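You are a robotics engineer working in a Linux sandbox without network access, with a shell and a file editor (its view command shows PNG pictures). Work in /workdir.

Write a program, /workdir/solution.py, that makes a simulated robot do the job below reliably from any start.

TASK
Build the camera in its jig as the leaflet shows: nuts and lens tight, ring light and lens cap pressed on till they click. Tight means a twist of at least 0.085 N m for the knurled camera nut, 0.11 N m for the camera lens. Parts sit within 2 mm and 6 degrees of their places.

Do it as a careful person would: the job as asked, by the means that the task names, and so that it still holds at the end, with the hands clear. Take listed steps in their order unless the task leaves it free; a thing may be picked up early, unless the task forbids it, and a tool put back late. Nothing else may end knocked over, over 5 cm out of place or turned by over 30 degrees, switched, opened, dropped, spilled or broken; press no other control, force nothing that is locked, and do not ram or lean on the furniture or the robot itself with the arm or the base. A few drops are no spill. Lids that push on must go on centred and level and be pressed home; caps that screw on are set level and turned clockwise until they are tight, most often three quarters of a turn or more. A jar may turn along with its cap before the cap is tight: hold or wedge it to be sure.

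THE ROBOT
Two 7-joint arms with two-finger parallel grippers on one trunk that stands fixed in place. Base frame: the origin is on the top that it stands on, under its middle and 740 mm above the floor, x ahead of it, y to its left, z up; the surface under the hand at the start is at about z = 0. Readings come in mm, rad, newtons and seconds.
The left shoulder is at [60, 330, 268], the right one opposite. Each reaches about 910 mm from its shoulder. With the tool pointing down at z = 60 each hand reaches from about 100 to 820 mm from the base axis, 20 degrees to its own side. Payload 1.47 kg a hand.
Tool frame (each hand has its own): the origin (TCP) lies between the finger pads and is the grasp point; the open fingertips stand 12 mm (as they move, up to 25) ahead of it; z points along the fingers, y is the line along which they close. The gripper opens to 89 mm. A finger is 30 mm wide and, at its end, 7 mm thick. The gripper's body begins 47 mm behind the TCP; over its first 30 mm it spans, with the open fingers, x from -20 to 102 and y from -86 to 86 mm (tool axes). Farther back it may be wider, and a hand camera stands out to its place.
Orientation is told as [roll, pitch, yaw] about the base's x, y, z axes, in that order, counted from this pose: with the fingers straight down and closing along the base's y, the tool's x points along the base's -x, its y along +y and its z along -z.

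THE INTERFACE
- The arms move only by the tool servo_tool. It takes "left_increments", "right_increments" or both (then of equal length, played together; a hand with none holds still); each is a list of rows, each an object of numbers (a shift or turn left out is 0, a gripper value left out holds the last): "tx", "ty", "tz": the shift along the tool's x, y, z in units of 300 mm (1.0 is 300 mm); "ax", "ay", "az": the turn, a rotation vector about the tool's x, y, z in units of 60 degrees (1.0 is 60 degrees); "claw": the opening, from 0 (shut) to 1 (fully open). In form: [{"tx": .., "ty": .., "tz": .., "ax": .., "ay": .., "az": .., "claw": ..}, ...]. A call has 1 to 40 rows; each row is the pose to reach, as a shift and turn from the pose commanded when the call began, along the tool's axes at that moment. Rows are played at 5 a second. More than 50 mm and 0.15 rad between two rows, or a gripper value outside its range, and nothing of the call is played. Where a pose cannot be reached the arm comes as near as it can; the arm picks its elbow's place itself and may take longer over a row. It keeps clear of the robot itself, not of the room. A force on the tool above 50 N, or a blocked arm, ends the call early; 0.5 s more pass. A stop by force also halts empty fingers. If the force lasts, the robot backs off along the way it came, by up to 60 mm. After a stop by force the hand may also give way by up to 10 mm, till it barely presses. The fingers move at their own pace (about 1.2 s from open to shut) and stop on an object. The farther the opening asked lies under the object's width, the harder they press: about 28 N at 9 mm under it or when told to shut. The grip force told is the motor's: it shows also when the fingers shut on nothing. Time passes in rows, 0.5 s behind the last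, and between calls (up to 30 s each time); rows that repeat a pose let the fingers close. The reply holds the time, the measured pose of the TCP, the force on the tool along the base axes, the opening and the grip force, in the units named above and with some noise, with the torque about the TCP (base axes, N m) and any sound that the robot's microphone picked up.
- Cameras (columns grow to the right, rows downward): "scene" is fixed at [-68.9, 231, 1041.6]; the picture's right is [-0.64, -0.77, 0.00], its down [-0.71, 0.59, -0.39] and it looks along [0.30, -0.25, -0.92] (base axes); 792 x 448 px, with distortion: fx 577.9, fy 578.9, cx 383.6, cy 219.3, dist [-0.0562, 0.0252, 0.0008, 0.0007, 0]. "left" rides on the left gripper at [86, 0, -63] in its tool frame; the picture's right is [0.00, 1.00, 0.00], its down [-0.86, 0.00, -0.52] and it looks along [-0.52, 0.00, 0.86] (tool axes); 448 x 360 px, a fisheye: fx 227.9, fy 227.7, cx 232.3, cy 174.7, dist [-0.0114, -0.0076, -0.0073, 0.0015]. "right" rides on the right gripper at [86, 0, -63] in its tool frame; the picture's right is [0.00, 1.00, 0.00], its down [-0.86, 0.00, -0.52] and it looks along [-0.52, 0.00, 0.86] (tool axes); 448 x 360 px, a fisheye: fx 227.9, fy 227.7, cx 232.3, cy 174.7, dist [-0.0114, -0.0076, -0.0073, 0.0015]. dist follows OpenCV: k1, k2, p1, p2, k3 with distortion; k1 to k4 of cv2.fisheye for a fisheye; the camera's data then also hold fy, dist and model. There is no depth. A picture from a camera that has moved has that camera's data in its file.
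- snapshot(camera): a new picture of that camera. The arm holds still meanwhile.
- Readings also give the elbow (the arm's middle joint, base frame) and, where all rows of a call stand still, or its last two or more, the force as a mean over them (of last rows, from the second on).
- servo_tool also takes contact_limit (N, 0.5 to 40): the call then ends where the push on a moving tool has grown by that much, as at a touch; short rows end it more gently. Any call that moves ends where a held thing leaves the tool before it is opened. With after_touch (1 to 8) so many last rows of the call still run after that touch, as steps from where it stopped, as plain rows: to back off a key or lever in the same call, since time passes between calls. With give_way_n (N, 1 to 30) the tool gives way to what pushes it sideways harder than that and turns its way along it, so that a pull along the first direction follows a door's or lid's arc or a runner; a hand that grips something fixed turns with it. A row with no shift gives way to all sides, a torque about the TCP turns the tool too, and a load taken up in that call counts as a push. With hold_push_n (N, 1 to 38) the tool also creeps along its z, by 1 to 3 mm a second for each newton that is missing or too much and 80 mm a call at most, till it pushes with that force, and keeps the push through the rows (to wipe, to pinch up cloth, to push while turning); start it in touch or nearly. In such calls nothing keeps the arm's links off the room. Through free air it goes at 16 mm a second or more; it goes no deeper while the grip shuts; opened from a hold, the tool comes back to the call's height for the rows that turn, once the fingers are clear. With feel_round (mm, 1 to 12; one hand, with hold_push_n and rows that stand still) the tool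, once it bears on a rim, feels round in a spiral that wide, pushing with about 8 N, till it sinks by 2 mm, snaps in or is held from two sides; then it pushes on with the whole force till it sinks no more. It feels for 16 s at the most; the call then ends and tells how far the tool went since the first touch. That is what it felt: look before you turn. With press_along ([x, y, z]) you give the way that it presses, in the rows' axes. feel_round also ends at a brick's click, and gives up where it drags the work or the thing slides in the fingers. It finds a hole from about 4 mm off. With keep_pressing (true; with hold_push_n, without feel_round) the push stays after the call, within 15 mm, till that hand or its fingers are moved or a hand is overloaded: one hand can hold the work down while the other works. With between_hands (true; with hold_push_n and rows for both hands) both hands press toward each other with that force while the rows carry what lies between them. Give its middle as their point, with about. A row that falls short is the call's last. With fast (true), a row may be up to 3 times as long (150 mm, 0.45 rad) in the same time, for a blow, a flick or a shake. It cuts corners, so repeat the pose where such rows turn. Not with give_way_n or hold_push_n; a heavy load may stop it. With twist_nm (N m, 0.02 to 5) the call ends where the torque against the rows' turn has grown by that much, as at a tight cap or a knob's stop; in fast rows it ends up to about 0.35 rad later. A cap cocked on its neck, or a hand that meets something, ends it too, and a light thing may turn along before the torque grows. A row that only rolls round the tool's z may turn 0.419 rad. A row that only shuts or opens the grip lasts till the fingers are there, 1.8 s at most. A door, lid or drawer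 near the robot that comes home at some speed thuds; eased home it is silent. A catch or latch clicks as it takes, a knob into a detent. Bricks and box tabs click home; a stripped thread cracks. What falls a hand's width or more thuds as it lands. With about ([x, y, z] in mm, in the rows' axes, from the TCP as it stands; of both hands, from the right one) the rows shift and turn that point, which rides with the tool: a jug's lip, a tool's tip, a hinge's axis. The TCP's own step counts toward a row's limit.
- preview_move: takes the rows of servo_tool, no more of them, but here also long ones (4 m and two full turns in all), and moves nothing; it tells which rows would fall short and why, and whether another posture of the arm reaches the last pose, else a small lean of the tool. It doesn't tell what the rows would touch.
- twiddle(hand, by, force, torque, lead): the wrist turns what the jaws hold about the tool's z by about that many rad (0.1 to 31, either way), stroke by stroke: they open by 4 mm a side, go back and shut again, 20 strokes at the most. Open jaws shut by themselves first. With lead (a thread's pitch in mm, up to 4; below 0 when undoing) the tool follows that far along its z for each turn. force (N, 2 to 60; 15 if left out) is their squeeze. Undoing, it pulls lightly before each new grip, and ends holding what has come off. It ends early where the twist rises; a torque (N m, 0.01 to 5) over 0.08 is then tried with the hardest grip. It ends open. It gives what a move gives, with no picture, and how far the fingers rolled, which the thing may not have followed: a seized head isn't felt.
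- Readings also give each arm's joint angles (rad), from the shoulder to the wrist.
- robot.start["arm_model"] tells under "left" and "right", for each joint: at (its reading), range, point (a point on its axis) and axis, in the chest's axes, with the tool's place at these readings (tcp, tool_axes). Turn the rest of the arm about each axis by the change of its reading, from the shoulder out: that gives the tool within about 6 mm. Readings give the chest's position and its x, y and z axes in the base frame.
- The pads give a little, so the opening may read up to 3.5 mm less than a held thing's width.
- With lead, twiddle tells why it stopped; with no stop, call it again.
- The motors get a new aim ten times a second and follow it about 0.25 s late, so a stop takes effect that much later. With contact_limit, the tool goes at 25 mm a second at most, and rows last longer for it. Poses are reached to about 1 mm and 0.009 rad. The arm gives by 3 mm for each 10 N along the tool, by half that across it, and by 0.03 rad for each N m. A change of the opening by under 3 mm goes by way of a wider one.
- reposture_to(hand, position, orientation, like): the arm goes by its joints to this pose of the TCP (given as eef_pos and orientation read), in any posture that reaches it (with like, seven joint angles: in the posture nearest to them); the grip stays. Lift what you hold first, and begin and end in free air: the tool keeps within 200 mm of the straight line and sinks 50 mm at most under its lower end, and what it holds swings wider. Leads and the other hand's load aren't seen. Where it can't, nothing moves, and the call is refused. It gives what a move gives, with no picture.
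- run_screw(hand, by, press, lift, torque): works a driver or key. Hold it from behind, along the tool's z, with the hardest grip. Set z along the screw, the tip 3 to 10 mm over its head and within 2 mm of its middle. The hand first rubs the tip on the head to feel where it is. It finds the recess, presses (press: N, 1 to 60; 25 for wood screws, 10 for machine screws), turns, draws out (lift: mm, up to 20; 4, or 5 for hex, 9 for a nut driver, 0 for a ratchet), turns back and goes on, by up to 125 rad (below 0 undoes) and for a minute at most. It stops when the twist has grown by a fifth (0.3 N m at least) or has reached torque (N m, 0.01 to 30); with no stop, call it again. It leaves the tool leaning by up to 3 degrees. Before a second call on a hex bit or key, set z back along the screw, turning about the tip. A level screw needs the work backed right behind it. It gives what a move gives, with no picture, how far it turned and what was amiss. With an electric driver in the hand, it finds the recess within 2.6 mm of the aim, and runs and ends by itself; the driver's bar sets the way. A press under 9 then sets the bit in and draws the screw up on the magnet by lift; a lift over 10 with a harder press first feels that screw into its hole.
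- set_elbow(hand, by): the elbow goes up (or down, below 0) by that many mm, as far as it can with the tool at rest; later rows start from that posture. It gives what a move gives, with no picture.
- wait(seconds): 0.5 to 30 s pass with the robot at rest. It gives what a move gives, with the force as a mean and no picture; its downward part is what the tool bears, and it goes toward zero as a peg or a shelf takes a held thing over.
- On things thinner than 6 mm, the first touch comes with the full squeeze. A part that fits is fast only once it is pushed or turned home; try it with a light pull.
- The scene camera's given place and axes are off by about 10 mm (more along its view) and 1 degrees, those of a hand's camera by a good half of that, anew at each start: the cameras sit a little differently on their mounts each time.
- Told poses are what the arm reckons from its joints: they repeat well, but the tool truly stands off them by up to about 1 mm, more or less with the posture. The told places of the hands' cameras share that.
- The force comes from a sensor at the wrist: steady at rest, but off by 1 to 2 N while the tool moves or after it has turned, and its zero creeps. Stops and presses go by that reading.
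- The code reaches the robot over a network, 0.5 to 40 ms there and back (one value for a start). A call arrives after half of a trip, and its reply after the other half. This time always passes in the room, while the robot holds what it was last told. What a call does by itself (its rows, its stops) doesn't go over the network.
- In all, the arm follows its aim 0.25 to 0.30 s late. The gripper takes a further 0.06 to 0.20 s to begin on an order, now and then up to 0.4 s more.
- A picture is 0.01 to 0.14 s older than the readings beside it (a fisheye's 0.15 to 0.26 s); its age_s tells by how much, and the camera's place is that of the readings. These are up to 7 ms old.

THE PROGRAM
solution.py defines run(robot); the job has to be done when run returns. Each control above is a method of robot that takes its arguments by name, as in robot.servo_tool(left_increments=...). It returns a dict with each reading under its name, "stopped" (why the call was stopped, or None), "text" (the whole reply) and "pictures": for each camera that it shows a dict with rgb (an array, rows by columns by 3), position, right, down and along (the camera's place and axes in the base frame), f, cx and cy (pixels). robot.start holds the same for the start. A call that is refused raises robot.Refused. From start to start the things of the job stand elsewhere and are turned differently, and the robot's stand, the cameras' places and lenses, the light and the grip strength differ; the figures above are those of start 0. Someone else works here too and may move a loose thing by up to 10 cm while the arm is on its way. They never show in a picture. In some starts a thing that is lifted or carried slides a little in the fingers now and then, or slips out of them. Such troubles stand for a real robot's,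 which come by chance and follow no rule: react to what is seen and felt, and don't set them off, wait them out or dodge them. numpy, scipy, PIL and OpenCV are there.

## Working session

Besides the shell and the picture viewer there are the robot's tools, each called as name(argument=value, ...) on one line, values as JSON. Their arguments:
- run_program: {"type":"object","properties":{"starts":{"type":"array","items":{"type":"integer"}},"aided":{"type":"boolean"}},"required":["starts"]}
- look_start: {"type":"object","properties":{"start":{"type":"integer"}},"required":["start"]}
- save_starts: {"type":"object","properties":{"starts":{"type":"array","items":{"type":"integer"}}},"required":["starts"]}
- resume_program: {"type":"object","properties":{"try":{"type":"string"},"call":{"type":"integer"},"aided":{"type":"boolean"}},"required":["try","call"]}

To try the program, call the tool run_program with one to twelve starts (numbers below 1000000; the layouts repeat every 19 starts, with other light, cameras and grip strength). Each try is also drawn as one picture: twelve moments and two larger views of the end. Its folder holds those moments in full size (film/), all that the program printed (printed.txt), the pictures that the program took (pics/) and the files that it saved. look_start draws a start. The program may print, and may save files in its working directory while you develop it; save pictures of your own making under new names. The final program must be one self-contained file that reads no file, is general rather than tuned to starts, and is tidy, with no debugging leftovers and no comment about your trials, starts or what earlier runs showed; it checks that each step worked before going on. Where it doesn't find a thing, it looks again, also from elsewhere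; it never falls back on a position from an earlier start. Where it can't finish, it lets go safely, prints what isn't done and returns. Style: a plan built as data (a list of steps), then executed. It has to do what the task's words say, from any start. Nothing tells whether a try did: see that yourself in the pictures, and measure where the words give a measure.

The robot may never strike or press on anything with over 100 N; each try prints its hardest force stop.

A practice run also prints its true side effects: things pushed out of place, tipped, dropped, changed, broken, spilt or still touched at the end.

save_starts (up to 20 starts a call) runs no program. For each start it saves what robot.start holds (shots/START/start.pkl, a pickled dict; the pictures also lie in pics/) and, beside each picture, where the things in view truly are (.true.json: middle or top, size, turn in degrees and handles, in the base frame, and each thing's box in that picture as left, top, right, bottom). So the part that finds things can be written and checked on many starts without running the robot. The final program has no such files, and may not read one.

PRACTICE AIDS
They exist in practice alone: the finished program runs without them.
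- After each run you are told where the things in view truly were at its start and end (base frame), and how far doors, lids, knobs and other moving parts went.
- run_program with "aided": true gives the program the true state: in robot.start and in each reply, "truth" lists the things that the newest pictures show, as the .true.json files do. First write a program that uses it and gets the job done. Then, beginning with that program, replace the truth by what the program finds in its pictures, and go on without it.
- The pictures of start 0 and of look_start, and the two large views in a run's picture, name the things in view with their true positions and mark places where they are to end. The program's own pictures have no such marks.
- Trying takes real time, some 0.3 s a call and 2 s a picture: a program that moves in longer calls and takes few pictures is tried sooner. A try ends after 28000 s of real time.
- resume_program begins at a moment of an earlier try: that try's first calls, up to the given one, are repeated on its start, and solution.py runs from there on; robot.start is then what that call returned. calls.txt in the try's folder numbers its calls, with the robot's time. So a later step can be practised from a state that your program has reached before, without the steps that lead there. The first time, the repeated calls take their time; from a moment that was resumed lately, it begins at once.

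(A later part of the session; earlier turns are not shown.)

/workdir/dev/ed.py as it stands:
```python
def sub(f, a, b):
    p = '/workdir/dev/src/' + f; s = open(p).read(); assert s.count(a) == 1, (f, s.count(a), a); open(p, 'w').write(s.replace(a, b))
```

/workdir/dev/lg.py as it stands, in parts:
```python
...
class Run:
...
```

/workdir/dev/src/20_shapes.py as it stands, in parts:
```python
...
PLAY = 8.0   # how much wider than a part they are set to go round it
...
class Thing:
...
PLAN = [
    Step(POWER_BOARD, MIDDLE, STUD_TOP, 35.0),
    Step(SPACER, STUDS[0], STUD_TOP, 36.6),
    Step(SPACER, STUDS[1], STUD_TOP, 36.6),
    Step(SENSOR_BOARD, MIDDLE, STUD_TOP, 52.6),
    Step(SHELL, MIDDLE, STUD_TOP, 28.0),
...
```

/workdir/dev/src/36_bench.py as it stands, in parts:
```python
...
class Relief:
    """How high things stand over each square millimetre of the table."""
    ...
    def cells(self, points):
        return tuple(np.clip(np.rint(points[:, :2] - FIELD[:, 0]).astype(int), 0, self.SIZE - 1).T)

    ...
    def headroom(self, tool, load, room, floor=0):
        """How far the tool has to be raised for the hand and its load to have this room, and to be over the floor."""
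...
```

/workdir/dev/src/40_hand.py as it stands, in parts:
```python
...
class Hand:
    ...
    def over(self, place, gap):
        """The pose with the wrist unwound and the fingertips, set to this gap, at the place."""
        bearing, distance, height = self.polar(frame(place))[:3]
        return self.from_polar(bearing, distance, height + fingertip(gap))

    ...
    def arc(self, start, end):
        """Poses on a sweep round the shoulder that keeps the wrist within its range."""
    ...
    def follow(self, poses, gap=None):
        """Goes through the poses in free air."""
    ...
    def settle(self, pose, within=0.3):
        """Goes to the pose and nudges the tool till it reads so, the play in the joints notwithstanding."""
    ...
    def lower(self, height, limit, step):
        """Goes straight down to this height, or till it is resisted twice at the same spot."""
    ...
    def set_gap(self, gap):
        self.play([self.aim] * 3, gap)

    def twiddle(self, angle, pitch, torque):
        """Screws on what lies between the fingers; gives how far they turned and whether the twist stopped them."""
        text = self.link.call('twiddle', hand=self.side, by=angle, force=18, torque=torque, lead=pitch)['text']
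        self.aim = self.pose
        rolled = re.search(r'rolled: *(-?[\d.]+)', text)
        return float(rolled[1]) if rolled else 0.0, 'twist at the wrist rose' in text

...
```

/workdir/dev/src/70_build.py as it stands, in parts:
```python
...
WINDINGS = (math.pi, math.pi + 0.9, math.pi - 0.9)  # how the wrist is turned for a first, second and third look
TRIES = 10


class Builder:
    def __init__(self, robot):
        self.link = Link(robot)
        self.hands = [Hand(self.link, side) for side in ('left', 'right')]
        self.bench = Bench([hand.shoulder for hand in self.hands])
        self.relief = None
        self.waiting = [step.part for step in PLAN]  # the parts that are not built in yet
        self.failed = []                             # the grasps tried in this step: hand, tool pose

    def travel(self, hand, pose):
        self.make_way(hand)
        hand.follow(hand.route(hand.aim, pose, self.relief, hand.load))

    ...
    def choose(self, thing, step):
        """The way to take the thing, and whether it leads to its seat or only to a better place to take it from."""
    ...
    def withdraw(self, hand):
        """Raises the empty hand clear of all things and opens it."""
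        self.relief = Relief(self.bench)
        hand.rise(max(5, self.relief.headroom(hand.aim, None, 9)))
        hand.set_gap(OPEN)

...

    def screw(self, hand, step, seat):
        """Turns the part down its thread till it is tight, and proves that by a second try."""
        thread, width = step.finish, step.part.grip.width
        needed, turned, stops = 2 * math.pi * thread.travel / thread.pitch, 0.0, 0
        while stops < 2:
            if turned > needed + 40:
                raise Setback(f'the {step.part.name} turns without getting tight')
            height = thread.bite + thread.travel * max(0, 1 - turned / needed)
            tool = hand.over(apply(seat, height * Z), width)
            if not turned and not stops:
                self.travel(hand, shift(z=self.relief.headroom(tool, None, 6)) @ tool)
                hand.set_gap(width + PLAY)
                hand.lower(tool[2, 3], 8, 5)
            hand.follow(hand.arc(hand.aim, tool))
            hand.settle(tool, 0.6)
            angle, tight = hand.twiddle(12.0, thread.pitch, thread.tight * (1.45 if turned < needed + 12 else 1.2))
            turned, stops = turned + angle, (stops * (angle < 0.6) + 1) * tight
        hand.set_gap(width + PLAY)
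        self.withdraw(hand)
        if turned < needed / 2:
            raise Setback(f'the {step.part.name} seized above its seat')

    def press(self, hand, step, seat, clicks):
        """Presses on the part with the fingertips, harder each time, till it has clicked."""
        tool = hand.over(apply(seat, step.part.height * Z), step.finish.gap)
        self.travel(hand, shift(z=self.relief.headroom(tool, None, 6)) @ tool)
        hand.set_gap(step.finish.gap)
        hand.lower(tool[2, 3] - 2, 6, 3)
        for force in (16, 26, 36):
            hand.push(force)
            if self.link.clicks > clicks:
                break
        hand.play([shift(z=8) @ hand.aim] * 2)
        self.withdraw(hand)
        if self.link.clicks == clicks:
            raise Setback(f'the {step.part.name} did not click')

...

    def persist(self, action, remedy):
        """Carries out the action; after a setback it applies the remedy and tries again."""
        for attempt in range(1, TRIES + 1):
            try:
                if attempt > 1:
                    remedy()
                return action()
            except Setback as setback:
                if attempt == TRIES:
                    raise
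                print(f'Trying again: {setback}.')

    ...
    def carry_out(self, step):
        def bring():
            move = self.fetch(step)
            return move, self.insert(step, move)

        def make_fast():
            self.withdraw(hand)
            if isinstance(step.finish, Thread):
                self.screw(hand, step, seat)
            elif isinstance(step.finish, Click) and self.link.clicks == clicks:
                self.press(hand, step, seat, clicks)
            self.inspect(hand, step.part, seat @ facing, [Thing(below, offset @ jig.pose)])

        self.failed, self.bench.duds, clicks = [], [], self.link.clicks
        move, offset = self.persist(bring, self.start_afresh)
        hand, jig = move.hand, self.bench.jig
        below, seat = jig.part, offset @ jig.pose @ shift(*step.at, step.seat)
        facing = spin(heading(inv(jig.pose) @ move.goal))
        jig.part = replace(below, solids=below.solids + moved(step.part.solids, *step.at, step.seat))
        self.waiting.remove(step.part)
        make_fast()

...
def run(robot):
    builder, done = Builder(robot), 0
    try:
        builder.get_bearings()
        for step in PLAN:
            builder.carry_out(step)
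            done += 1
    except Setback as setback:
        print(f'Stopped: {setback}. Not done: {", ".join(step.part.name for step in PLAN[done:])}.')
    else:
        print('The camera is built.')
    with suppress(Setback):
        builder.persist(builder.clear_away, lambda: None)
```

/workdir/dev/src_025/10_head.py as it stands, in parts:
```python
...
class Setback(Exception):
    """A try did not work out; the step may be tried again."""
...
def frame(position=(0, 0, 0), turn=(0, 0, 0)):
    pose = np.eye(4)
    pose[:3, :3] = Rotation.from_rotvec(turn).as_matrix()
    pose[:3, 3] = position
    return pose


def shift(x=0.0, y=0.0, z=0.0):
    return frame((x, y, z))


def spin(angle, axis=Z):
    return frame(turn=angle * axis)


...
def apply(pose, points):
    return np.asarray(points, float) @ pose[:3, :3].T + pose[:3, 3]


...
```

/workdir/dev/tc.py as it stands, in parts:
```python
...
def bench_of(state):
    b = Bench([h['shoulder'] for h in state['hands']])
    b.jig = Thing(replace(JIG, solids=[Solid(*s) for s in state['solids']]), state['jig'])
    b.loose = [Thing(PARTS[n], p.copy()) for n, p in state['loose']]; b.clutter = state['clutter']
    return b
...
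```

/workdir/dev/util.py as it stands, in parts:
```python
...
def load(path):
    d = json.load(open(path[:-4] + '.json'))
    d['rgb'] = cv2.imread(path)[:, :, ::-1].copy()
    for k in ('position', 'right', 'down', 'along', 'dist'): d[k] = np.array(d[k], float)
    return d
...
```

```bash
cd /workdir/dev; cat > tmp.py <<'EOF'
exec(open('/workdir/dev/ed.py').read())
sub('70_build.py', "    def persist(self, action, remedy):", "    def persist(self, action, remedy, tries):")
sub('70_build.py', "for attempt in range(1, TRIES + 1):", "for attempt in range(1, tries + 1):")
sub('70_build.py', "if attempt == TRIES:", "if attempt == tries:")
sub('70_build.py', "self.persist(bring, self.start_afresh)", "self.persist(bring, self.start_afresh, 10)")
sub('70_build.py', "        make_fast()\n", "        self.persist(make_fast, self.clear_away, 3)\n")
sub('70_build.py', "builder.clear_away, lambda: None)", "builder.clear_away, lambda: None, 3)")
sub('70_build.py', "TRIES = 10\n", "")
sub('70_build.py', "self.failed, self.bench.duds, clicks = [], [], self.link.clicks", "self.failed, self.bench.duds, self.turned, clicks = [], [], 0.0, self.link.clicks")
sub('70_build.py', "# the grasps tried in this step: hand, tool pose\n", "# the grasps tried in this step: hand, tool pose\n        self.turned = 0.0                            # how far this step's part has been screwed on\n")
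s = open('src/70_build.py').read()
a, b = s.index('    def screw('), s.index('    def press(')
s = s[:a] + '''    def screw(self, hand, step, seat):
        """Turns the part down its thread till it is tight, and proves that by a second try."""
        thread, width = step.finish, step.part.grip.width
        needed, stops = 2 * math.pi * thread.travel / thread.pitch, 0

        def hold():
            return hand.over(apply(seat, (thread.bite + thread.travel * max(0, 1 - self.turned / needed)) * Z), width)

        self.travel(hand, shift(z=self.relief.headroom(hold(), None, 6)) @ hold())
        hand.set_gap(width + PLAY)
        hand.lower(hold()[2, 3], 8, 5)
        while stops < 2:
            if self.turned > needed + 60:
                raise Setback(f'the {step.part.name} turns without getting tight')
            hand.follow(hand.arc(hand.aim, hold()))
            hand.settle(hold(), 0.6)
            angle, tight = hand.twiddle(12.0, thread.pitch, thread.tight * (1.45 if self.turned < needed + 12 else 1.2))
            self.turned, stops = self.turned + angle, (stops * (angle < 0.6) + 1) * tight
        hand.set_gap(width + PLAY)
        self.withdraw(hand)
        if self.turned < needed / 2:
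            raise Setback(f'the {step.part.name} seized above its seat')

''' + s[b:]
open('src/70_build.py', 'w').write(s)
EOF
python3 tmp.py
cat > tm.py <<'EOF'
# Monte Carlo: is there a way to take a part that lies somewhere?
exec(open('/workdir/dev/tc.py').read().split("if __name__")[0])
class FakeRobot:
    class Refused(Exception): pass
    def __init__(self): self.start = pickle.load(open('/workdir/shots/0/start.pkl', 'rb'))
rng=np.random.default_rng(int(sys.argv[1])); names=['025_start12','025_start3','025_start16','025_start14','025_start8','025_start1']
runs={n:Run(n) for n in names}; from collections import Counter; C=Counter(); t0=time.time()
while time.time()-t0<float(sys.argv[2]):
    name=rng.choice(names); k=rng.choice([1,6,8,9]); R=runs[name]
    if k not in R.log['states']: continue
    b=Builder(FakeRobot()); b.bench=bench_of(R.log['states'][k]); step=PLAN[k]; part=step.part
    old=[t for t in b.bench.loose if t.part is part][0]; b.bench.loose.remove(old); relief=Relief(b.bench)
    s=rng.random(); p=(s*old.middle+(1-s)*b.bench.jig.middle+rng.normal(0,35,3))*[1,1,0]; yaw=rng.uniform(0,6.3)
    def ground(p): return relief.known[relief.cells(p[None])][0]
    def free(p,g):
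        P=apply(frame(p+g*Z)@spin(yaw)@part.on_its_side,part.outline); return (P[:,2]-relief.known[relief.cells(P)]).min()>-0.3
    g=ground(p)
    if g>17 or not free(p,g): continue
    roll=rng.random()<0.6; hit=False
    if roll:
        d=apply(spin(yaw),Y)*0.5
        for _ in range(160):
            if not free(p+d,g) or ground(p+d)!=g: hit=True; break
            p=p+d
    th=Thing(part,frame(p+g*Z)@spin(yaw)@part.on_its_side); b.bench.loose.append(th)
    b.feasible=lambda *a: True
    try: m,direct=b.choose(th,step); r='direct' if direct else 'ends' if abs(m.grasp[2,1])>.7 else 'stand'
    except Setback: r='NONE'; print(name,part.name,p,g,round(yaw,2),hit,b.bench.jig.middle,flush=True)
    C[part.name,hit,r]+=1
for k in sorted(C): print(k,C[k])
EOF
(python3 tm.py 1 240 > /tmp/c1.txt 2>&1 & python3 tm.py 2 240 > /tmp/c2.txt 2>&1; wait); cat /tmp/c1.txt /tmp/c2.txt
```

```text
025_start14 nut [424.51 -58.71   0.  ] 0.0 6.06 False [ 355.16 -119.74   39.  ]
025_start12 nut [ 231.56 -185.85    0.  ] 0.0 4.58 True [354.51 -19.9   39.  ]
025_start1 nut [369.72 -27.89   0.  ] 0.0 2.53 True [305.17  29.86  39.  ]
025_start14 nut [419.12 -83.04   0.  ] 0.0 1.95 True [ 355.16 -119.74   39.  ]
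025_start16 infrared filter [ 441.87 -104.85    0.  ] 0.0 6.09 False [304.63  29.87  41.4 ]
025_start14 nut [433.2  -16.94   0.  ] 0.0 0.33 True [ 355.16 -119.74   39.  ]
025_start14 nut [ 448.94 -111.7     0.  ] 0.0 3.0 False [ 355.16 -119.74   39.  ]
025_start8 spacer [341.89 136.47   0.  ] 0.0 6.14 True [305.15  30.2   39.  ]
025_start14 spacer [391.7   95.45   0.  ] 5.000001 5.39 True [ 355.16 -119.74   39.  ]
('infrared filter', False, 'NONE') 1
('infrared filter', False, 'ends') 3
('infrared filter', True, 'ends') 3
('lens', False, 'ends') 1
('lens', False, 'stand') 2
('lens', True, 'stand') 1
('nut', False, 'NONE') 2
('nut', False, 'direct') 4
('nut', True, 'NONE') 4
('nut', True, 'direct') 2
('nut', True, 'ends') 1
('nut', True, 'stand') 1
('spacer', False, 'direct') 2
('spacer', False, 'ends') 1
('spacer', True, 'NONE') 2
('spacer', True, 'direct') 2
('spacer', True, 'stand') 1
025_start1 nut [372.36 -72.08   0.  ] 0.0 4.59 True [305.17  29.86  39.  ]
025_start1 nut [369.16  -4.84   0.  ] 0.0 1.18 True [305.17  29.86  39.  ]
025_start1 spacer [266.5  115.55   0.  ] 0.0 5.07 False [305.17  29.86  39.  ]
025_start14 spacer [386.94 -41.49   0.  ] 0.0 4.13 True [ 355.16 -119.74   39.  ]
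025_start16 nut [329.   -46.88   0.  ] 0.0 5.96 True [304.63  29.87  39.  ]
025_start12 nut [306.92 -97.18   0.  ] 0.0 0.44 True [354.51 -19.9   39.  ]
('infrared filter', False, 'direct') 1
('infrared filter', False, 'ends') 9
('infrared filter', True, 'direct') 1
('lens', False, 'ends') 2
('lens', True, 'ends') 1
('nut', False, 'direct') 3
('nut', True, 'NONE') 4
('nut', True, 'direct') 2
('spacer', False, 'NONE') 1
('spacer', False, 'direct') 4
('spacer', False, 'ends') 1
('spacer', True, 'NONE') 1
('spacer', True, 'direct') 2
```

```bash
cd /workdir; ls; wc -l dev/src/*.py; cat build.sh dev/build.sh 2>/dev/null
```

```text
all_truth.txt
dev
pics
runs
shots
solution.py
start0
   81 dev/src/10_head.py
  220 dev/src/20_shapes.py
  215 dev/src/30_vision.py
  116 dev/src/35_find.py
  151 dev/src/36_bench.py
  215 dev/src/40_hand.py
   48 dev/src/50_calib.py
   87 dev/src/60_grasp.py
  376 dev/src/70_build.py
 1509 total
#!/bin/bash
# usage: build.sh [extra files...]  -> /workdir/solution.py
cd /workdir/dev; cat src/*.py "$@" > /workdir/solution.py
```

```bash
cd /workdir/dev; cat src/10_head.py src/20_shapes.py src/30_vision.py
```

```text
"""Builds the camera in its jig, part by part, in the order of the leaflet (see PLAN).

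Lengths are in mm, angles in rad; a pose is a 4 x 4 matrix in the base frame.
"""
import itertools
import math
import re
from collections import namedtuple
from contextlib import suppress
from dataclasses import dataclass, replace
from functools import cached_property, lru_cache

import cv2
import numpy as np
from numpy.linalg import inv, norm
from scipy.spatial.transform import Rotation


class Setback(Exception):
    """A try did not work out; the step may be tried again."""


# ---------------------------------------------------------------- geometry

X, Y, Z = np.eye(3)
DOWN = np.diag([-1.0, 1.0, -1.0, 1.0])


def frame(position=(0, 0, 0), turn=(0, 0, 0)):
    pose = np.eye(4)
    pose[:3, :3] = Rotation.from_rotvec(turn).as_matrix()
    pose[:3, 3] = position
    return pose


def shift(x=0.0, y=0.0, z=0.0):
    return frame((x, y, z))


def spin(angle, axis=Z):
    return frame(turn=angle * axis)


def upright(position, yaw):
    """The tool's pose with the fingers straight down."""
    return frame(position) @ spin(yaw) @ DOWN


def apply(pose, points):
    return np.asarray(points, float) @ pose[:3, :3].T + pose[:3, 3]


def turn_of(pose):
    return Rotation.from_matrix(pose[:3, :3]).as_rotvec()


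def heading(pose):
    """The turn of a pose about the vertical, its lean left aside."""
    return math.atan2(pose[1, 0] - pose[0, 1], pose[0, 0] + pose[1, 1])


def lean(pose):
    return math.acos(np.clip(pose[2, 2], -1, 1))


def wrap(angle, period=2 * math.pi):
    return (angle + period / 2) % period - period / 2


def between(start, end, step, turn_step):
    """Evenly spaced poses on the straight way from start to end."""
    move, turn = end[:3, 3] - start[:3, 3], turn_of(end @ inv(start))
    count = max(1, math.ceil(max(norm(move) / step, norm(turn) / turn_step)))
    poses = []
    for share in np.arange(1, count + 1) / count:
        pose = frame(turn=share * turn) @ start
        pose[:3, 3] = start[:3, 3] + share * move
        poses.append(pose)
    return poses


# ---------------------------------------------------------------- shapes

# An upright box, rod or opening. 'tone' is the way its colour differs from what lies round it (None:
# any way); 'edges' names those that pictures show well: its outline along the 'top' rim, the 'foot'
# and the 'sides', and the 'crease' of the top rim that faces the camera.
Solid = namedtuple('Solid', 'shape x y half bottom top tone edges')

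OUTLINE, RIM = 'top foot sides', 'top crease'
BRIGHT, DARK, PAPER = (1, 1, 1), (-1, -1, -1), (1, 0.8, 0.5)
BRASS, ORANGE, RED = (0.7, 0.2, -1), (1, -0.4, -1), (0.6, -1, -1)
GREEN, BLUE = (-1, 0.2, -0.6), (-1, -0.6, 0.8)
BARE, TRAY_GREY = (1.03, 1.0, 0.98), (1.13, 1.05, 0.99)  # colours against that of the table
MIDDLE, STUDS, POSTS = (0, 0), ((19, -19), (-19, 19)), ((19, 19), (-19, -19))
STUD_TOP = 78.0
OPEN = 88.9  # the gap between the open fingers
PLAY = 8.0   # how much wider than a part they are set to go round it
PAD = 15.6   # half the width of a finger pad


def box(half_x, half_y, bottom, top, tone=None, edges='', at=MIDDLE):
    return Solid('box', *at, (half_x, half_y), bottom, top, tone, edges)


def rod(radius, bottom, top, tone=None, edges='', at=MIDDLE):
    return Solid('rod', *at, (radius, radius), bottom, top, tone, edges)


def hole(radius, top, tone=DARK, at=MIDDLE):
    return rod(radius, top, top, tone, 'top', at)


def moved(solids, x, y, z):
    return [s._replace(x=s.x + x, y=s.y + y, bottom=s.bottom + z, top=s.top + z) for s in solids]


def skin(solids, pitch):
    """Points all over the faces of solids, at most pitch apart."""
    points = []
    for solid in (solid for solid in solids if solid.top > solid.bottom):
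        spans = [(-half, half) for half in solid.half] + [(solid.bottom, solid.top)]
        axes = [np.linspace(low, high, 2 + int((high - low) / pitch)) for low, high in spans]
        for across in range(3):
            faces = [axis[[0, -1]] if k == across else axis for k, axis in enumerate(axes)]
            grid = np.stack(np.meshgrid(*faces), -1).reshape(-1, 3)
            if solid.shape == 'rod':
                grid[:, :2] /= np.maximum(norm(grid[:, :2], axis=1) / solid.half[0], 1)[:, None]
            points.append(grid + [solid.x, solid.y, 0])
    return np.vstack(points)


def fingertip(gap):
    """How far the fingertips stand ahead of the TCP: they swing on links 55 mm long."""
    return math.sqrt(55 ** 2 - (gap / 2 - 9) ** 2) - 30


def fingers(gap):
    """The fingers in the tool frame."""
    tip, inner = fingertip(gap), gap / 2
    return [box(half_x, half_y, tip - 40, tip - short, at=(0, side * (inner + out)))
            for half_x, half_y, short, out in ((PAD, 3.4, 0, 3.4), (11, 3, 6, 9.5)) for side in (1, -1)]


def palm(gap):
    """The finger links, the gripper's body and the wrist in the tool frame."""
    tip, inner = fingertip(gap), gap / 2
    solids = [box(21, 50, -62, -47), box(38, 52, -150, -62), rod(43, -290, -150)]
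    for side in (1, -1):
        solids += [box(15, 13, tip - 75, tip - 38, at=(0, side * (inner + 14))),
                   box(8, 12, tip - 85, tip - 50, at=(0, side * min(inner + 38, 74)))]
    return solids


HAND_CAMERA = [box(17, 16, -88, -47, at=(86, 0)), box(22, 8, -120, -75, at=(58, 0))]

# Where a part is gripped: its width there, the heights between which the pads can bear on it, the
# height that the fingertips best reach down to, how many ways round it can be gripped, and the
# height that the fingertips have to stay above.
Grip = namedtuple('Grip', 'width low high bite ways floor', defaults=(24, -99))


@dataclass(eq=False)
class Part:
    """A kind of thing; its frame lies in the middle of its underside."""
    name: str
    solids: list
    sides: int = 0       # how many times a turn it looks the same; 0 if it is round
    rings: list = ()     # how it looks from above: inner radius, outer radius, colour against the table's
    grip: Grip = None
    ends: int = 0        # if it can lie on its side: on how many of its ends it may be stood

    @property
    def height(self):
        return max(solid.top for solid in self.solids)

    @property
    def radius(self):
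        return max(self.solids[0].half)

    @property
    def on_its_side(self):
        return shift(z=self.radius) @ spin(math.pi / 2, Y) @ shift(z=-self.height / 2)

    def width(self, grasp):
        """Its width between the fingers of a tool that has this pose in its frame."""
        return self.height if abs(grasp[2, 1]) > 0.7 else self.grip.width

    @cached_property
    def points(self):
        return skin(self.solids, 0.7).astype(np.float32)

    @cached_property
    def outline(self):
        return skin(self.solids, 4.0)


@dataclass(eq=False)
class Thing:
    part: Part
    pose: np.ndarray

    @property
    def middle(self):
        return apply(self.pose, self.part.height / 2 * Z)

    @property
    def lying(self):
        return lean(self.pose) > 1

    @property
    def width(self):
        """Of a load, which is posed in the tool frame: its width between the fingers."""
        return self.part.width(inv(self.pose))


def board(tone):
    return [box(24, 24, 0, 1.6, tone, OUTLINE)] + [hole(2.5, 1.6, None, at) for at in STUDS]


ARM_FOOT = Part('arm', [rod(66, 0, 12), rod(50, 0, 300)])
MAST = Part('mast', [rod(48, 0, 45), box(35, 22, 45, 100, at=(25, 0)), rod(16, 0, 500)])
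BACK = ([box(29.2, 29.2, 16, 27.4, DARK, 'top'), box(25.7, 25.7, 27, 31)]
        + [rod(3, 31, 35, BRIGHT, RIM, at) for at in POSTS]
        + [rod(4.5, 31, 35, BRASS, RIM, at) for at in STUDS]
        + [rod(1.9, 35, STUD_TOP, None, 'sides', at) for at in STUDS])
NEST = [box(54.2, 67.3, 0, 15.5, None, RIM), box(35.2, 35.2, 16, 22.5, BRASS, 'top')]
JIG = Part('jig', NEST + BACK, 2, [(0, 22, (0.46, 0.42, 0.40)), (42, 52, (1.34, 1.2, 1.11))])
TRAY_PINS = [(-66, 43), (-66, -12), (-73.5, 7), (-73.5, 51)]
TRAY_LABEL = [(-103, y) for y in range(-24, 25, 8)]
TRAY = Part(
    'tray', [box(115, 92, 0, 5), box(115, 92, 9, 9, None, 'top'), box(5.5, 29, 5, 5, BRASS, 'top', (-103, 0))]
    + [box(1.5, 92, 5, 9, at=(x, 0)) for x in (113.5, -113.5)]
    + [box(115, 1.5, 5, 9, at=(0, y)) for y in (90.5, -90.5)]
    + [rod(2, 5, 11, at=at) for at in TRAY_PINS], 1)
RIB = Part('tray rib', [box(3, 17, 5, 15)])
RIB_PLACES = [shift(x, y) for x in (51, 75.5) for y in (43, -43)]  # a tray has some of them
LEAFLET = Part('leaflet', [box(148.5, 210, -4, 0, PAPER, OUTLINE, (148.5, 0))], 1)
LEAFLET_LEAN = shift(z=5) @ spin(-math.radians(60), Y)

POWER_BOARD = Part(
    'power board', board(BLUE) + [box(6, 6, 1.6, 7)]
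    + [rod(4, 1.6, 11.3, PAPER, RIM, at) for at in ((15, 4), (-15, -4))], 2,
    [(0, 21, (0.56, 0.60, 0.80))], Grip(48, 0, 1.6, -2.2, 4))
SENSOR_BOARD = Part(
    'sensor board', board(GREEN) + [box(8, 9, 1.6, 4.4, PAPER, RIM)]
    + [box(2.5, 9, 1.6, 6.1, BRIGHT, 'top', (x, 0)) for x in (18.3, -18.3)], 2,
    [(10, 24, (0.72, 0.86, 0.66))], Grip(48, 0, 1.6, -2.5, 4))
SPACER = Part(
    'spacer', [rod(5.9, 0, 16, DARK, OUTLINE), hole(3, 16)], 0,
    [(0, 4.5, (0.40, 0.38, 0.37))], Grip(12, 0, 16, 7), ends=2)
SHELL = Part(
    'shell', [box(29, 29, 0, 34, BLUE, OUTLINE), box(26, 26, 34, 34, DARK, 'top')], 4,
    [(0, 18, (0.53, 0.53, 0.55)), (24, 33, (0.39, 0.45, 0.58))], Grip(58, 0, 34, 15, 4))
PLATE = Part(
    'front plate', [box(29, 29, 0, 5.8, None, RIM), rod(12.7, 5.8, 12.8), hole(10.9, 12.8, None)]
    + [hole(2.5, 5.8, DARK, at) for at in STUDS], 2,
    [(0, 5, (0.6, 0.55, 0.52)), (15, 26, (1.5, 1.35, 1.25))], Grip(25.4, 6, 13, 7.2, floor=7))
NUT = Part(
    'nut', [rod(7, 0, 14.8, BRASS, OUTLINE), hole(2.2, 14.8)], 0,
    [(0, 5.5, (1.3, 0.98, 0.48))], Grip(14, 0, 15, 5.5), ends=2)
FILTER = Part(
    'infrared filter', [rod(9.9, 0, 12, RED, OUTLINE + ' crease'), hole(7.4, 12, (-1, 0, 0))], 0,
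    [(6, 10, (0.85, 0.55, 0.52))], Grip(20, 0, 12, 6), ends=1)
LENS = Part(
    'lens', [rod(16.5, 0, 25, DARK, OUTLINE), rod(12.6, 25, 49.5, DARK, 'top sides')], 0,
    [(0, 13, (0.35, 0.33, 0.31))], Grip(33, 0, 25, 16), ends=1)
RING = Part(
    'ring light', [rod(27, 0, 12.3, BRIGHT, RIM), hole(24.8, 12.3), hole(16, 12.3, BRIGHT), hole(13.1, 12.3)], 0,
    [(0, 11, (0.61, 0.58, 0.55)), (17, 24, (1.02, 0.86, 0.59))], Grip(54, 0, 12, 3))
CAP = Part(
    'lens cap', [rod(15.8, 0, 11.8, ORANGE, OUTLINE + ' crease')], 0,
    [(0, 12, (1.72, 0.79, 0.44))], Grip(32, 0, 12, 3))


# ---------------------------------------------------------------- the plan

# A step brings a part down at a place on the camera back, from the height at which its underside
# first meets the build ('entry') to the one at which it sits ('seat'); 'finish' makes it fast.
Step = namedtuple('Step', 'part at entry seat finish', defaults=(None,))
# A thread: the travel that it takes up, its pitch, the twist that counts as tight (N m), and the
# height on the part that the fingertips reach down to while they turn it.
Thread = namedtuple('Thread', 'travel pitch tight bite')
# A press fit: the gap between the fingertips that press it on till it clicks.
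Click = namedtuple('Click', 'gap')

PLAN = [
    Step(POWER_BOARD, MIDDLE, STUD_TOP, 35.0),
    Step(SPACER, STUDS[0], STUD_TOP, 36.6),
    Step(SPACER, STUDS[1], STUD_TOP, 36.6),
    Step(SENSOR_BOARD, MIDDLE, STUD_TOP, 52.6),
    Step(SHELL, MIDDLE, STUD_TOP, 28.0),
    Step(PLATE, MIDDLE, STUD_TOP, 62.0),
    Step(NUT, STUDS[0], STUD_TOP, 68.0, Thread(4.5, 0.7, 0.085, 10.0)),
    Step(NUT, STUDS[1], STUD_TOP, 68.0, Thread(4.5, 0.7, 0.085, 10.0)),
    Step(FILTER, MIDDLE, 75.0, 71.0),
    Step(LENS, MIDDLE, 83.0, 68.0, Thread(2.3, 0.8, 0.11, 18.5)),
    Step(RING, MIDDLE, 118.0, 94.0, Click(36.0)),
    Step(CAP, MIDDLE, 118.0, 110.0, Click(10.0)),
]


# ---------------------------------------------------------------- measuring in pictures

CAMERA_PLACE = np.array([86.0, 0.0, -63.0])
CAMERA_AXES = np.array([[0.0, 1.0, 0.0], [-0.8557, 0.0, -0.5174], [-0.5174, 0.0, 0.8557]])


class View:
    """A picture from a hand's camera, with the tool's pose and the finger gap at that moment."""

    def __init__(self, picture, tool, gap, mount):
        self.image = picture['rgb'].astype(np.float32)
        self.centre = np.array([picture['cx'], picture['cy']])
        self.focal = np.array([picture['f'], picture['fy']])
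        self.warp = np.r_[np.asarray(picture['dist'])[3::-1], 1.0]
        self.tool, self.gap = tool, gap
        self.remount(mount)

    def remount(self, mount):
        """Corrects the camera's seat on the hand by a shift and a turn."""
        self.mount = mount
        self.eye = apply(self.tool, CAMERA_PLACE + mount[:3])
        self.axes = frame(turn=mount[3:])[:3, :3] @ CAMERA_AXES @ self.tool[:3, :3].T

    def project(self, points):
        local = (points - self.eye) @ self.axes.T
        off = norm(local[..., :2], axis=-1) + 1e-9
        angle = np.arctan2(off, local[..., 2])
        scale = angle * np.polyval(self.warp, np.minimum(angle, 1.3) ** 2) / off
        return self.centre + self.focal * local[..., :2] * scale[..., None]

    def sample(self, pixels):
        pixels = pixels.astype(np.float32)
        return cv2.remap(self.image, pixels[..., 0], pixels[..., 1], cv2.INTER_CUBIC)

    def sees(self, points, others=()):
        """Which points lie in the picture, hidden neither by the hand nor by other things."""
        pixels = self.project(points)
        size = np.array(self.image.shape[1::-1])
        seen = ((pixels > 3) & (pixels < size - 4)).all(-1) & (norm(pixels - size / 2, axis=-1) < 0.49 * size[0])
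        hand = fingers(self.gap) + palm(self.gap), self.tool
        for solids, pose in [hand] + [(thing.part.solids, thing.pose) for thing in others]:
            back = inv(pose)
            seen[seen] = ~hidden(apply(back, points[seen]), apply(back, self.eye), solids)
        return seen


def hidden(points, eye, solids, slack=0.25):
    """Which points have one of the solids between them and the eye."""
    blocked = np.zeros(len(points), bool)
    ray = eye - points
    ray = np.where(np.abs(ray) < 1e-9, 1e-9, ray)
    for solid in solids:
        if solid.top == solid.bottom:
            continue
        origin = points - [solid.x, solid.y, (solid.bottom + solid.top) / 2]
        half = np.array([*solid.half, (solid.top - solid.bottom) / 2]) - slack
        first, second = (-half - origin) / ray, (half - origin) / ray
        enter = np.maximum(np.minimum(first, second).max(1), 0)
        leave = np.minimum(np.maximum(first, second).min(1), 1)
        if solid.shape == 'rod':
            flat = (ray[:, :2] ** 2).sum(1)
            middle = -(origin[:, :2] * ray[:, :2]).sum(1) / flat
            chord = np.sqrt(np.maximum(middle ** 2 - ((origin[:, :2] ** 2).sum(1) - half[0] ** 2) / flat, 0))
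            enter, leave = np.maximum(enter, middle - chord), np.minimum(leave, middle + chord)
        blocked |= leave > enter
    return blocked


def perimeter(solid, pitch):
    """Points round a solid at height 0, with their outward normals."""
    if solid.shape == 'rod':
        count = int(np.clip(2 * math.pi * solid.half[0] / pitch, 20, 72))
        angle = np.arange(count) * 2 * math.pi / count
        normals = np.c_[np.cos(angle), np.sin(angle), 0 * angle]
        return normals * solid.half[0] + [solid.x, solid.y, 0], normals
    points, normals = [], []
    half = np.array([*solid.half, 0])
    for normal in (X, Y, -X, -Y):
        along = np.cross(Z, normal)
        length = np.abs(along) @ half
        steps = np.linspace(0.8 - length, length - 0.8, int(np.clip(length / pitch, 2, 50)))
        points.append(normal * half + steps[:, None] * along)
        normals.append(np.tile(normal, (len(steps), 1)))
    return np.vstack(points) + [solid.x, solid.y, 0], np.vstack(normals)


def edge_points(solids, eye):
    """The edges that show from the eye, as rows of: point, direction, way inward, tone."""
    rows = []

    def add(points, *columns, where=slice(None)):
        rows.append(np.hstack([np.broadcast_to(c, points.shape) for c in (points, *columns)])[where])

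    for solid in (solid for solid in solids if solid.edges):
        points, normals = perimeter(solid, 1.2)
        along = np.cross(Z, normals)
        facing = (((eye - points) * normals).sum(1) > 0) & (solid.top > solid.bottom)
        above, below = eye[2] > solid.top, eye[2] < solid.bottom
        tone = np.zeros(3) if solid.tone is None else np.array(solid.tone) / norm(solid.tone)
        if 'top' in solid.edges:
            add(points + solid.top * Z, along, -normals if above else -Z, tone, where=facing != above)
        if 'crease' in solid.edges:
            add(points + solid.top * Z, along, -normals, 0 * tone, where=facing & above)
        if 'foot' in solid.edges:
            add(points + solid.bottom * Z, along, -normals if below else Z, tone, where=facing != below)
        axis, radius = np.array([solid.x, solid.y, 0]), solid.half[0]
        away = (eye - axis)[:2]
        if 'sides' in solid.edges and solid.shape == 'rod' and norm(away) > 1.3 * radius + 0.1 * abs(eye[2]):
            heights = np.arange(solid.bottom + 0.7, solid.top - 0.5, 1.4)
            for side in (1, -1):
                angle = math.atan2(away[1], away[0]) + side * math.acos(radius / norm(away))
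                normal = np.array([math.cos(angle), math.sin(angle), 0])
                add(axis + radius * normal + heights[:, None] * Z, Z, -normal, tone)
    rows = np.vstack(rows)
    return rows[~hidden(rows[:, :3], eye, solids)]


Marks = namedtuple('Marks', 'points normals pixels weights')


def shown_edges(view, solids, pose, others=()):
    """The model's edge points in sight, with their tones, pixels and outward normals in the picture."""
    rows = edge_points(solids, apply(inv(pose), view.eye))
    points, directions, inward, tones = np.hsplit(rows[view.sees(apply(pose, rows[:, :3]), others)], 4)
    pixels = view.project(apply(pose, points))
    along = view.project(apply(pose, points + 0.1 * directions)) - pixels
    normals = along[:, ::-1] * [1, -1] / (norm(along, axis=1)[:, None] + 1e-12)
    normals[((view.project(apply(pose, points + 0.1 * inward)) - pixels) * normals).sum(1) > 0] *= -1
    return points, tones, pixels, normals


def contrast(slope, tones):
    """How strongly colour steps (points x samples x 3) speak for edges of these tones."""
    return np.where(tones.any(1)[:, None], (slope * tones[:, None]).sum(2), norm(slope, axis=2))


def search(views, solids, poses, reach, step):
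    """Tries the poses, shifted by up to reach along x, y and z; gives the best one and its score."""
    axes = [np.arange(-(r // step), r // step + 1) * step for r in reach]
    offsets = np.stack(np.meshgrid(*axes), -1).reshape(-1, 3).astype(np.float32)
    totals, counts = np.zeros((len(poses), len(offsets))), np.zeros((len(poses), 1))
    for view in views:
        blur = max(0.7, 0.55 * step * view.focal[0] / norm(view.eye - poses[0][:3, 3]))
        soft = cv2.GaussianBlur(view.image, (0, 0), blur)
        slopes = [cv2.Sobel(soft, cv2.CV_32F, *order) * (-0.31 * blur) for order in ((1, 0), (0, 1))]
        for index, pose in enumerate(poses):
            edges = shown_edges(view, solids, pose)
            points, tones, _, normals = (column[::1 + len(edges[0]) // 130] for column in edges)
            if len(points):
                pixels = view.project(apply(pose, points)[:, None] + offsets).astype(np.float32)
                slope = sum(cv2.remap(slopes[k], pixels, None, cv2.INTER_LINEAR) * normals[:, k, None, None]
                            for k in (0, 1))
                totals[index] += np.tanh(contrast(slope, tones) / 30).sum(0)
                counts[index] += len(points)
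    scores = totals / np.maximum(counts, 15)
    index, best = np.unravel_index(scores.argmax(), scores.shape)
    return frame(offsets[best]) @ poses[index], float(scores[index, best])


def find_edges(view, solids, pose, span, others):
    """For each edge point of the model, the best edge in the picture within span pixels across it."""
    points, tones, pixels, normals = shown_edges(view, solids, pose, others)
    if not len(points):
        return Marks(points, normals, pixels, np.zeros(0))
    along = normals[:, ::-1] * [1, -1]
    offsets = np.arange(-span - 1, span + 1.01, 0.25)
    line = pixels[:, None] + offsets[:, None] * normals[:, None]
    profile = sum(view.sample(line + aside * along[:, None]) for aside in (-0.8, 0, 0.8)) / 3
    signal, offsets = contrast(profile[:, :-6] - profile[:, 6:], tones), offsets[4:-4]
    before, here, after = signal[:, :-2], signal[:, 1:-1], signal[:, 2:]
    peaks = np.maximum(here, 0) * (here >= before) * (here > after)
    best = np.arange(len(points)), (np.sqrt(peaks) * np.exp(-(offsets / span) ** 2)).argmax(1)
    bend = np.minimum(before[best] - 2 * here[best] + after[best], -1e-6)
    found = offsets[best[1]] + 0.125 * np.clip((before[best] - after[best]) / bend, -1, 1)
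    return Marks(points, normals, pixels + found[:, None] * normals, np.clip((peaks[best] - 4) / 16, 0, 1))


def align(views, solids, pose, doubt, spans=(5, 3, 2, 2), others=()):
    """Fits a model's edges to the views; gives its pose and the share of its edges that match.

    doubt: how far the pose may be off, as shifts along and turns about its own axes; six more
    numbers let the camera's mount, which the views share, be fitted as well.
    """
    doubt = np.array(doubt, float)
    mount, state = views[0].mount, np.zeros(len(doubt))

    def pose_at(state):
        change = state * doubt
        if len(change) > 6:
            for view in views:
                view.remount(mount + change[6:])
        return pose @ frame(change[:3], change[3:6])

    def misses(state):
        trial = pose_at(state)
        return np.concatenate([((view.project(apply(trial, m.points)) - m.pixels) * m.normals).sum(1)
                               for view, m in zip(views, marks)])

    for span in spans:
        trial = pose_at(state)
        marks = [find_edges(view, solids, trial, span, others) for view in views]
        weights = np.concatenate([m.weights for m in marks])
        if len(weights) < 8:
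            return trial, 0.0
        miss = misses(state)
        slopes = np.array([(misses(state + 1e-3 * unit) - miss) / 1e-3 for unit in np.eye(len(state))]).T
        step = 0 * state
        for scale in np.maximum(span * 0.6 ** np.arange(8), 0.4):
            trust = 2 * weights / (1 + ((miss + slopes @ step) / scale) ** 2) ** 2
            step = -np.linalg.solve(slopes.T @ (slopes * trust[:, None]) + np.eye(len(state)),
                                    slopes.T @ (trust * miss) + state)
        state = state + step
    return pose_at(state), float(np.mean(weights * (np.abs(misses(state)) < 0.7)))
```

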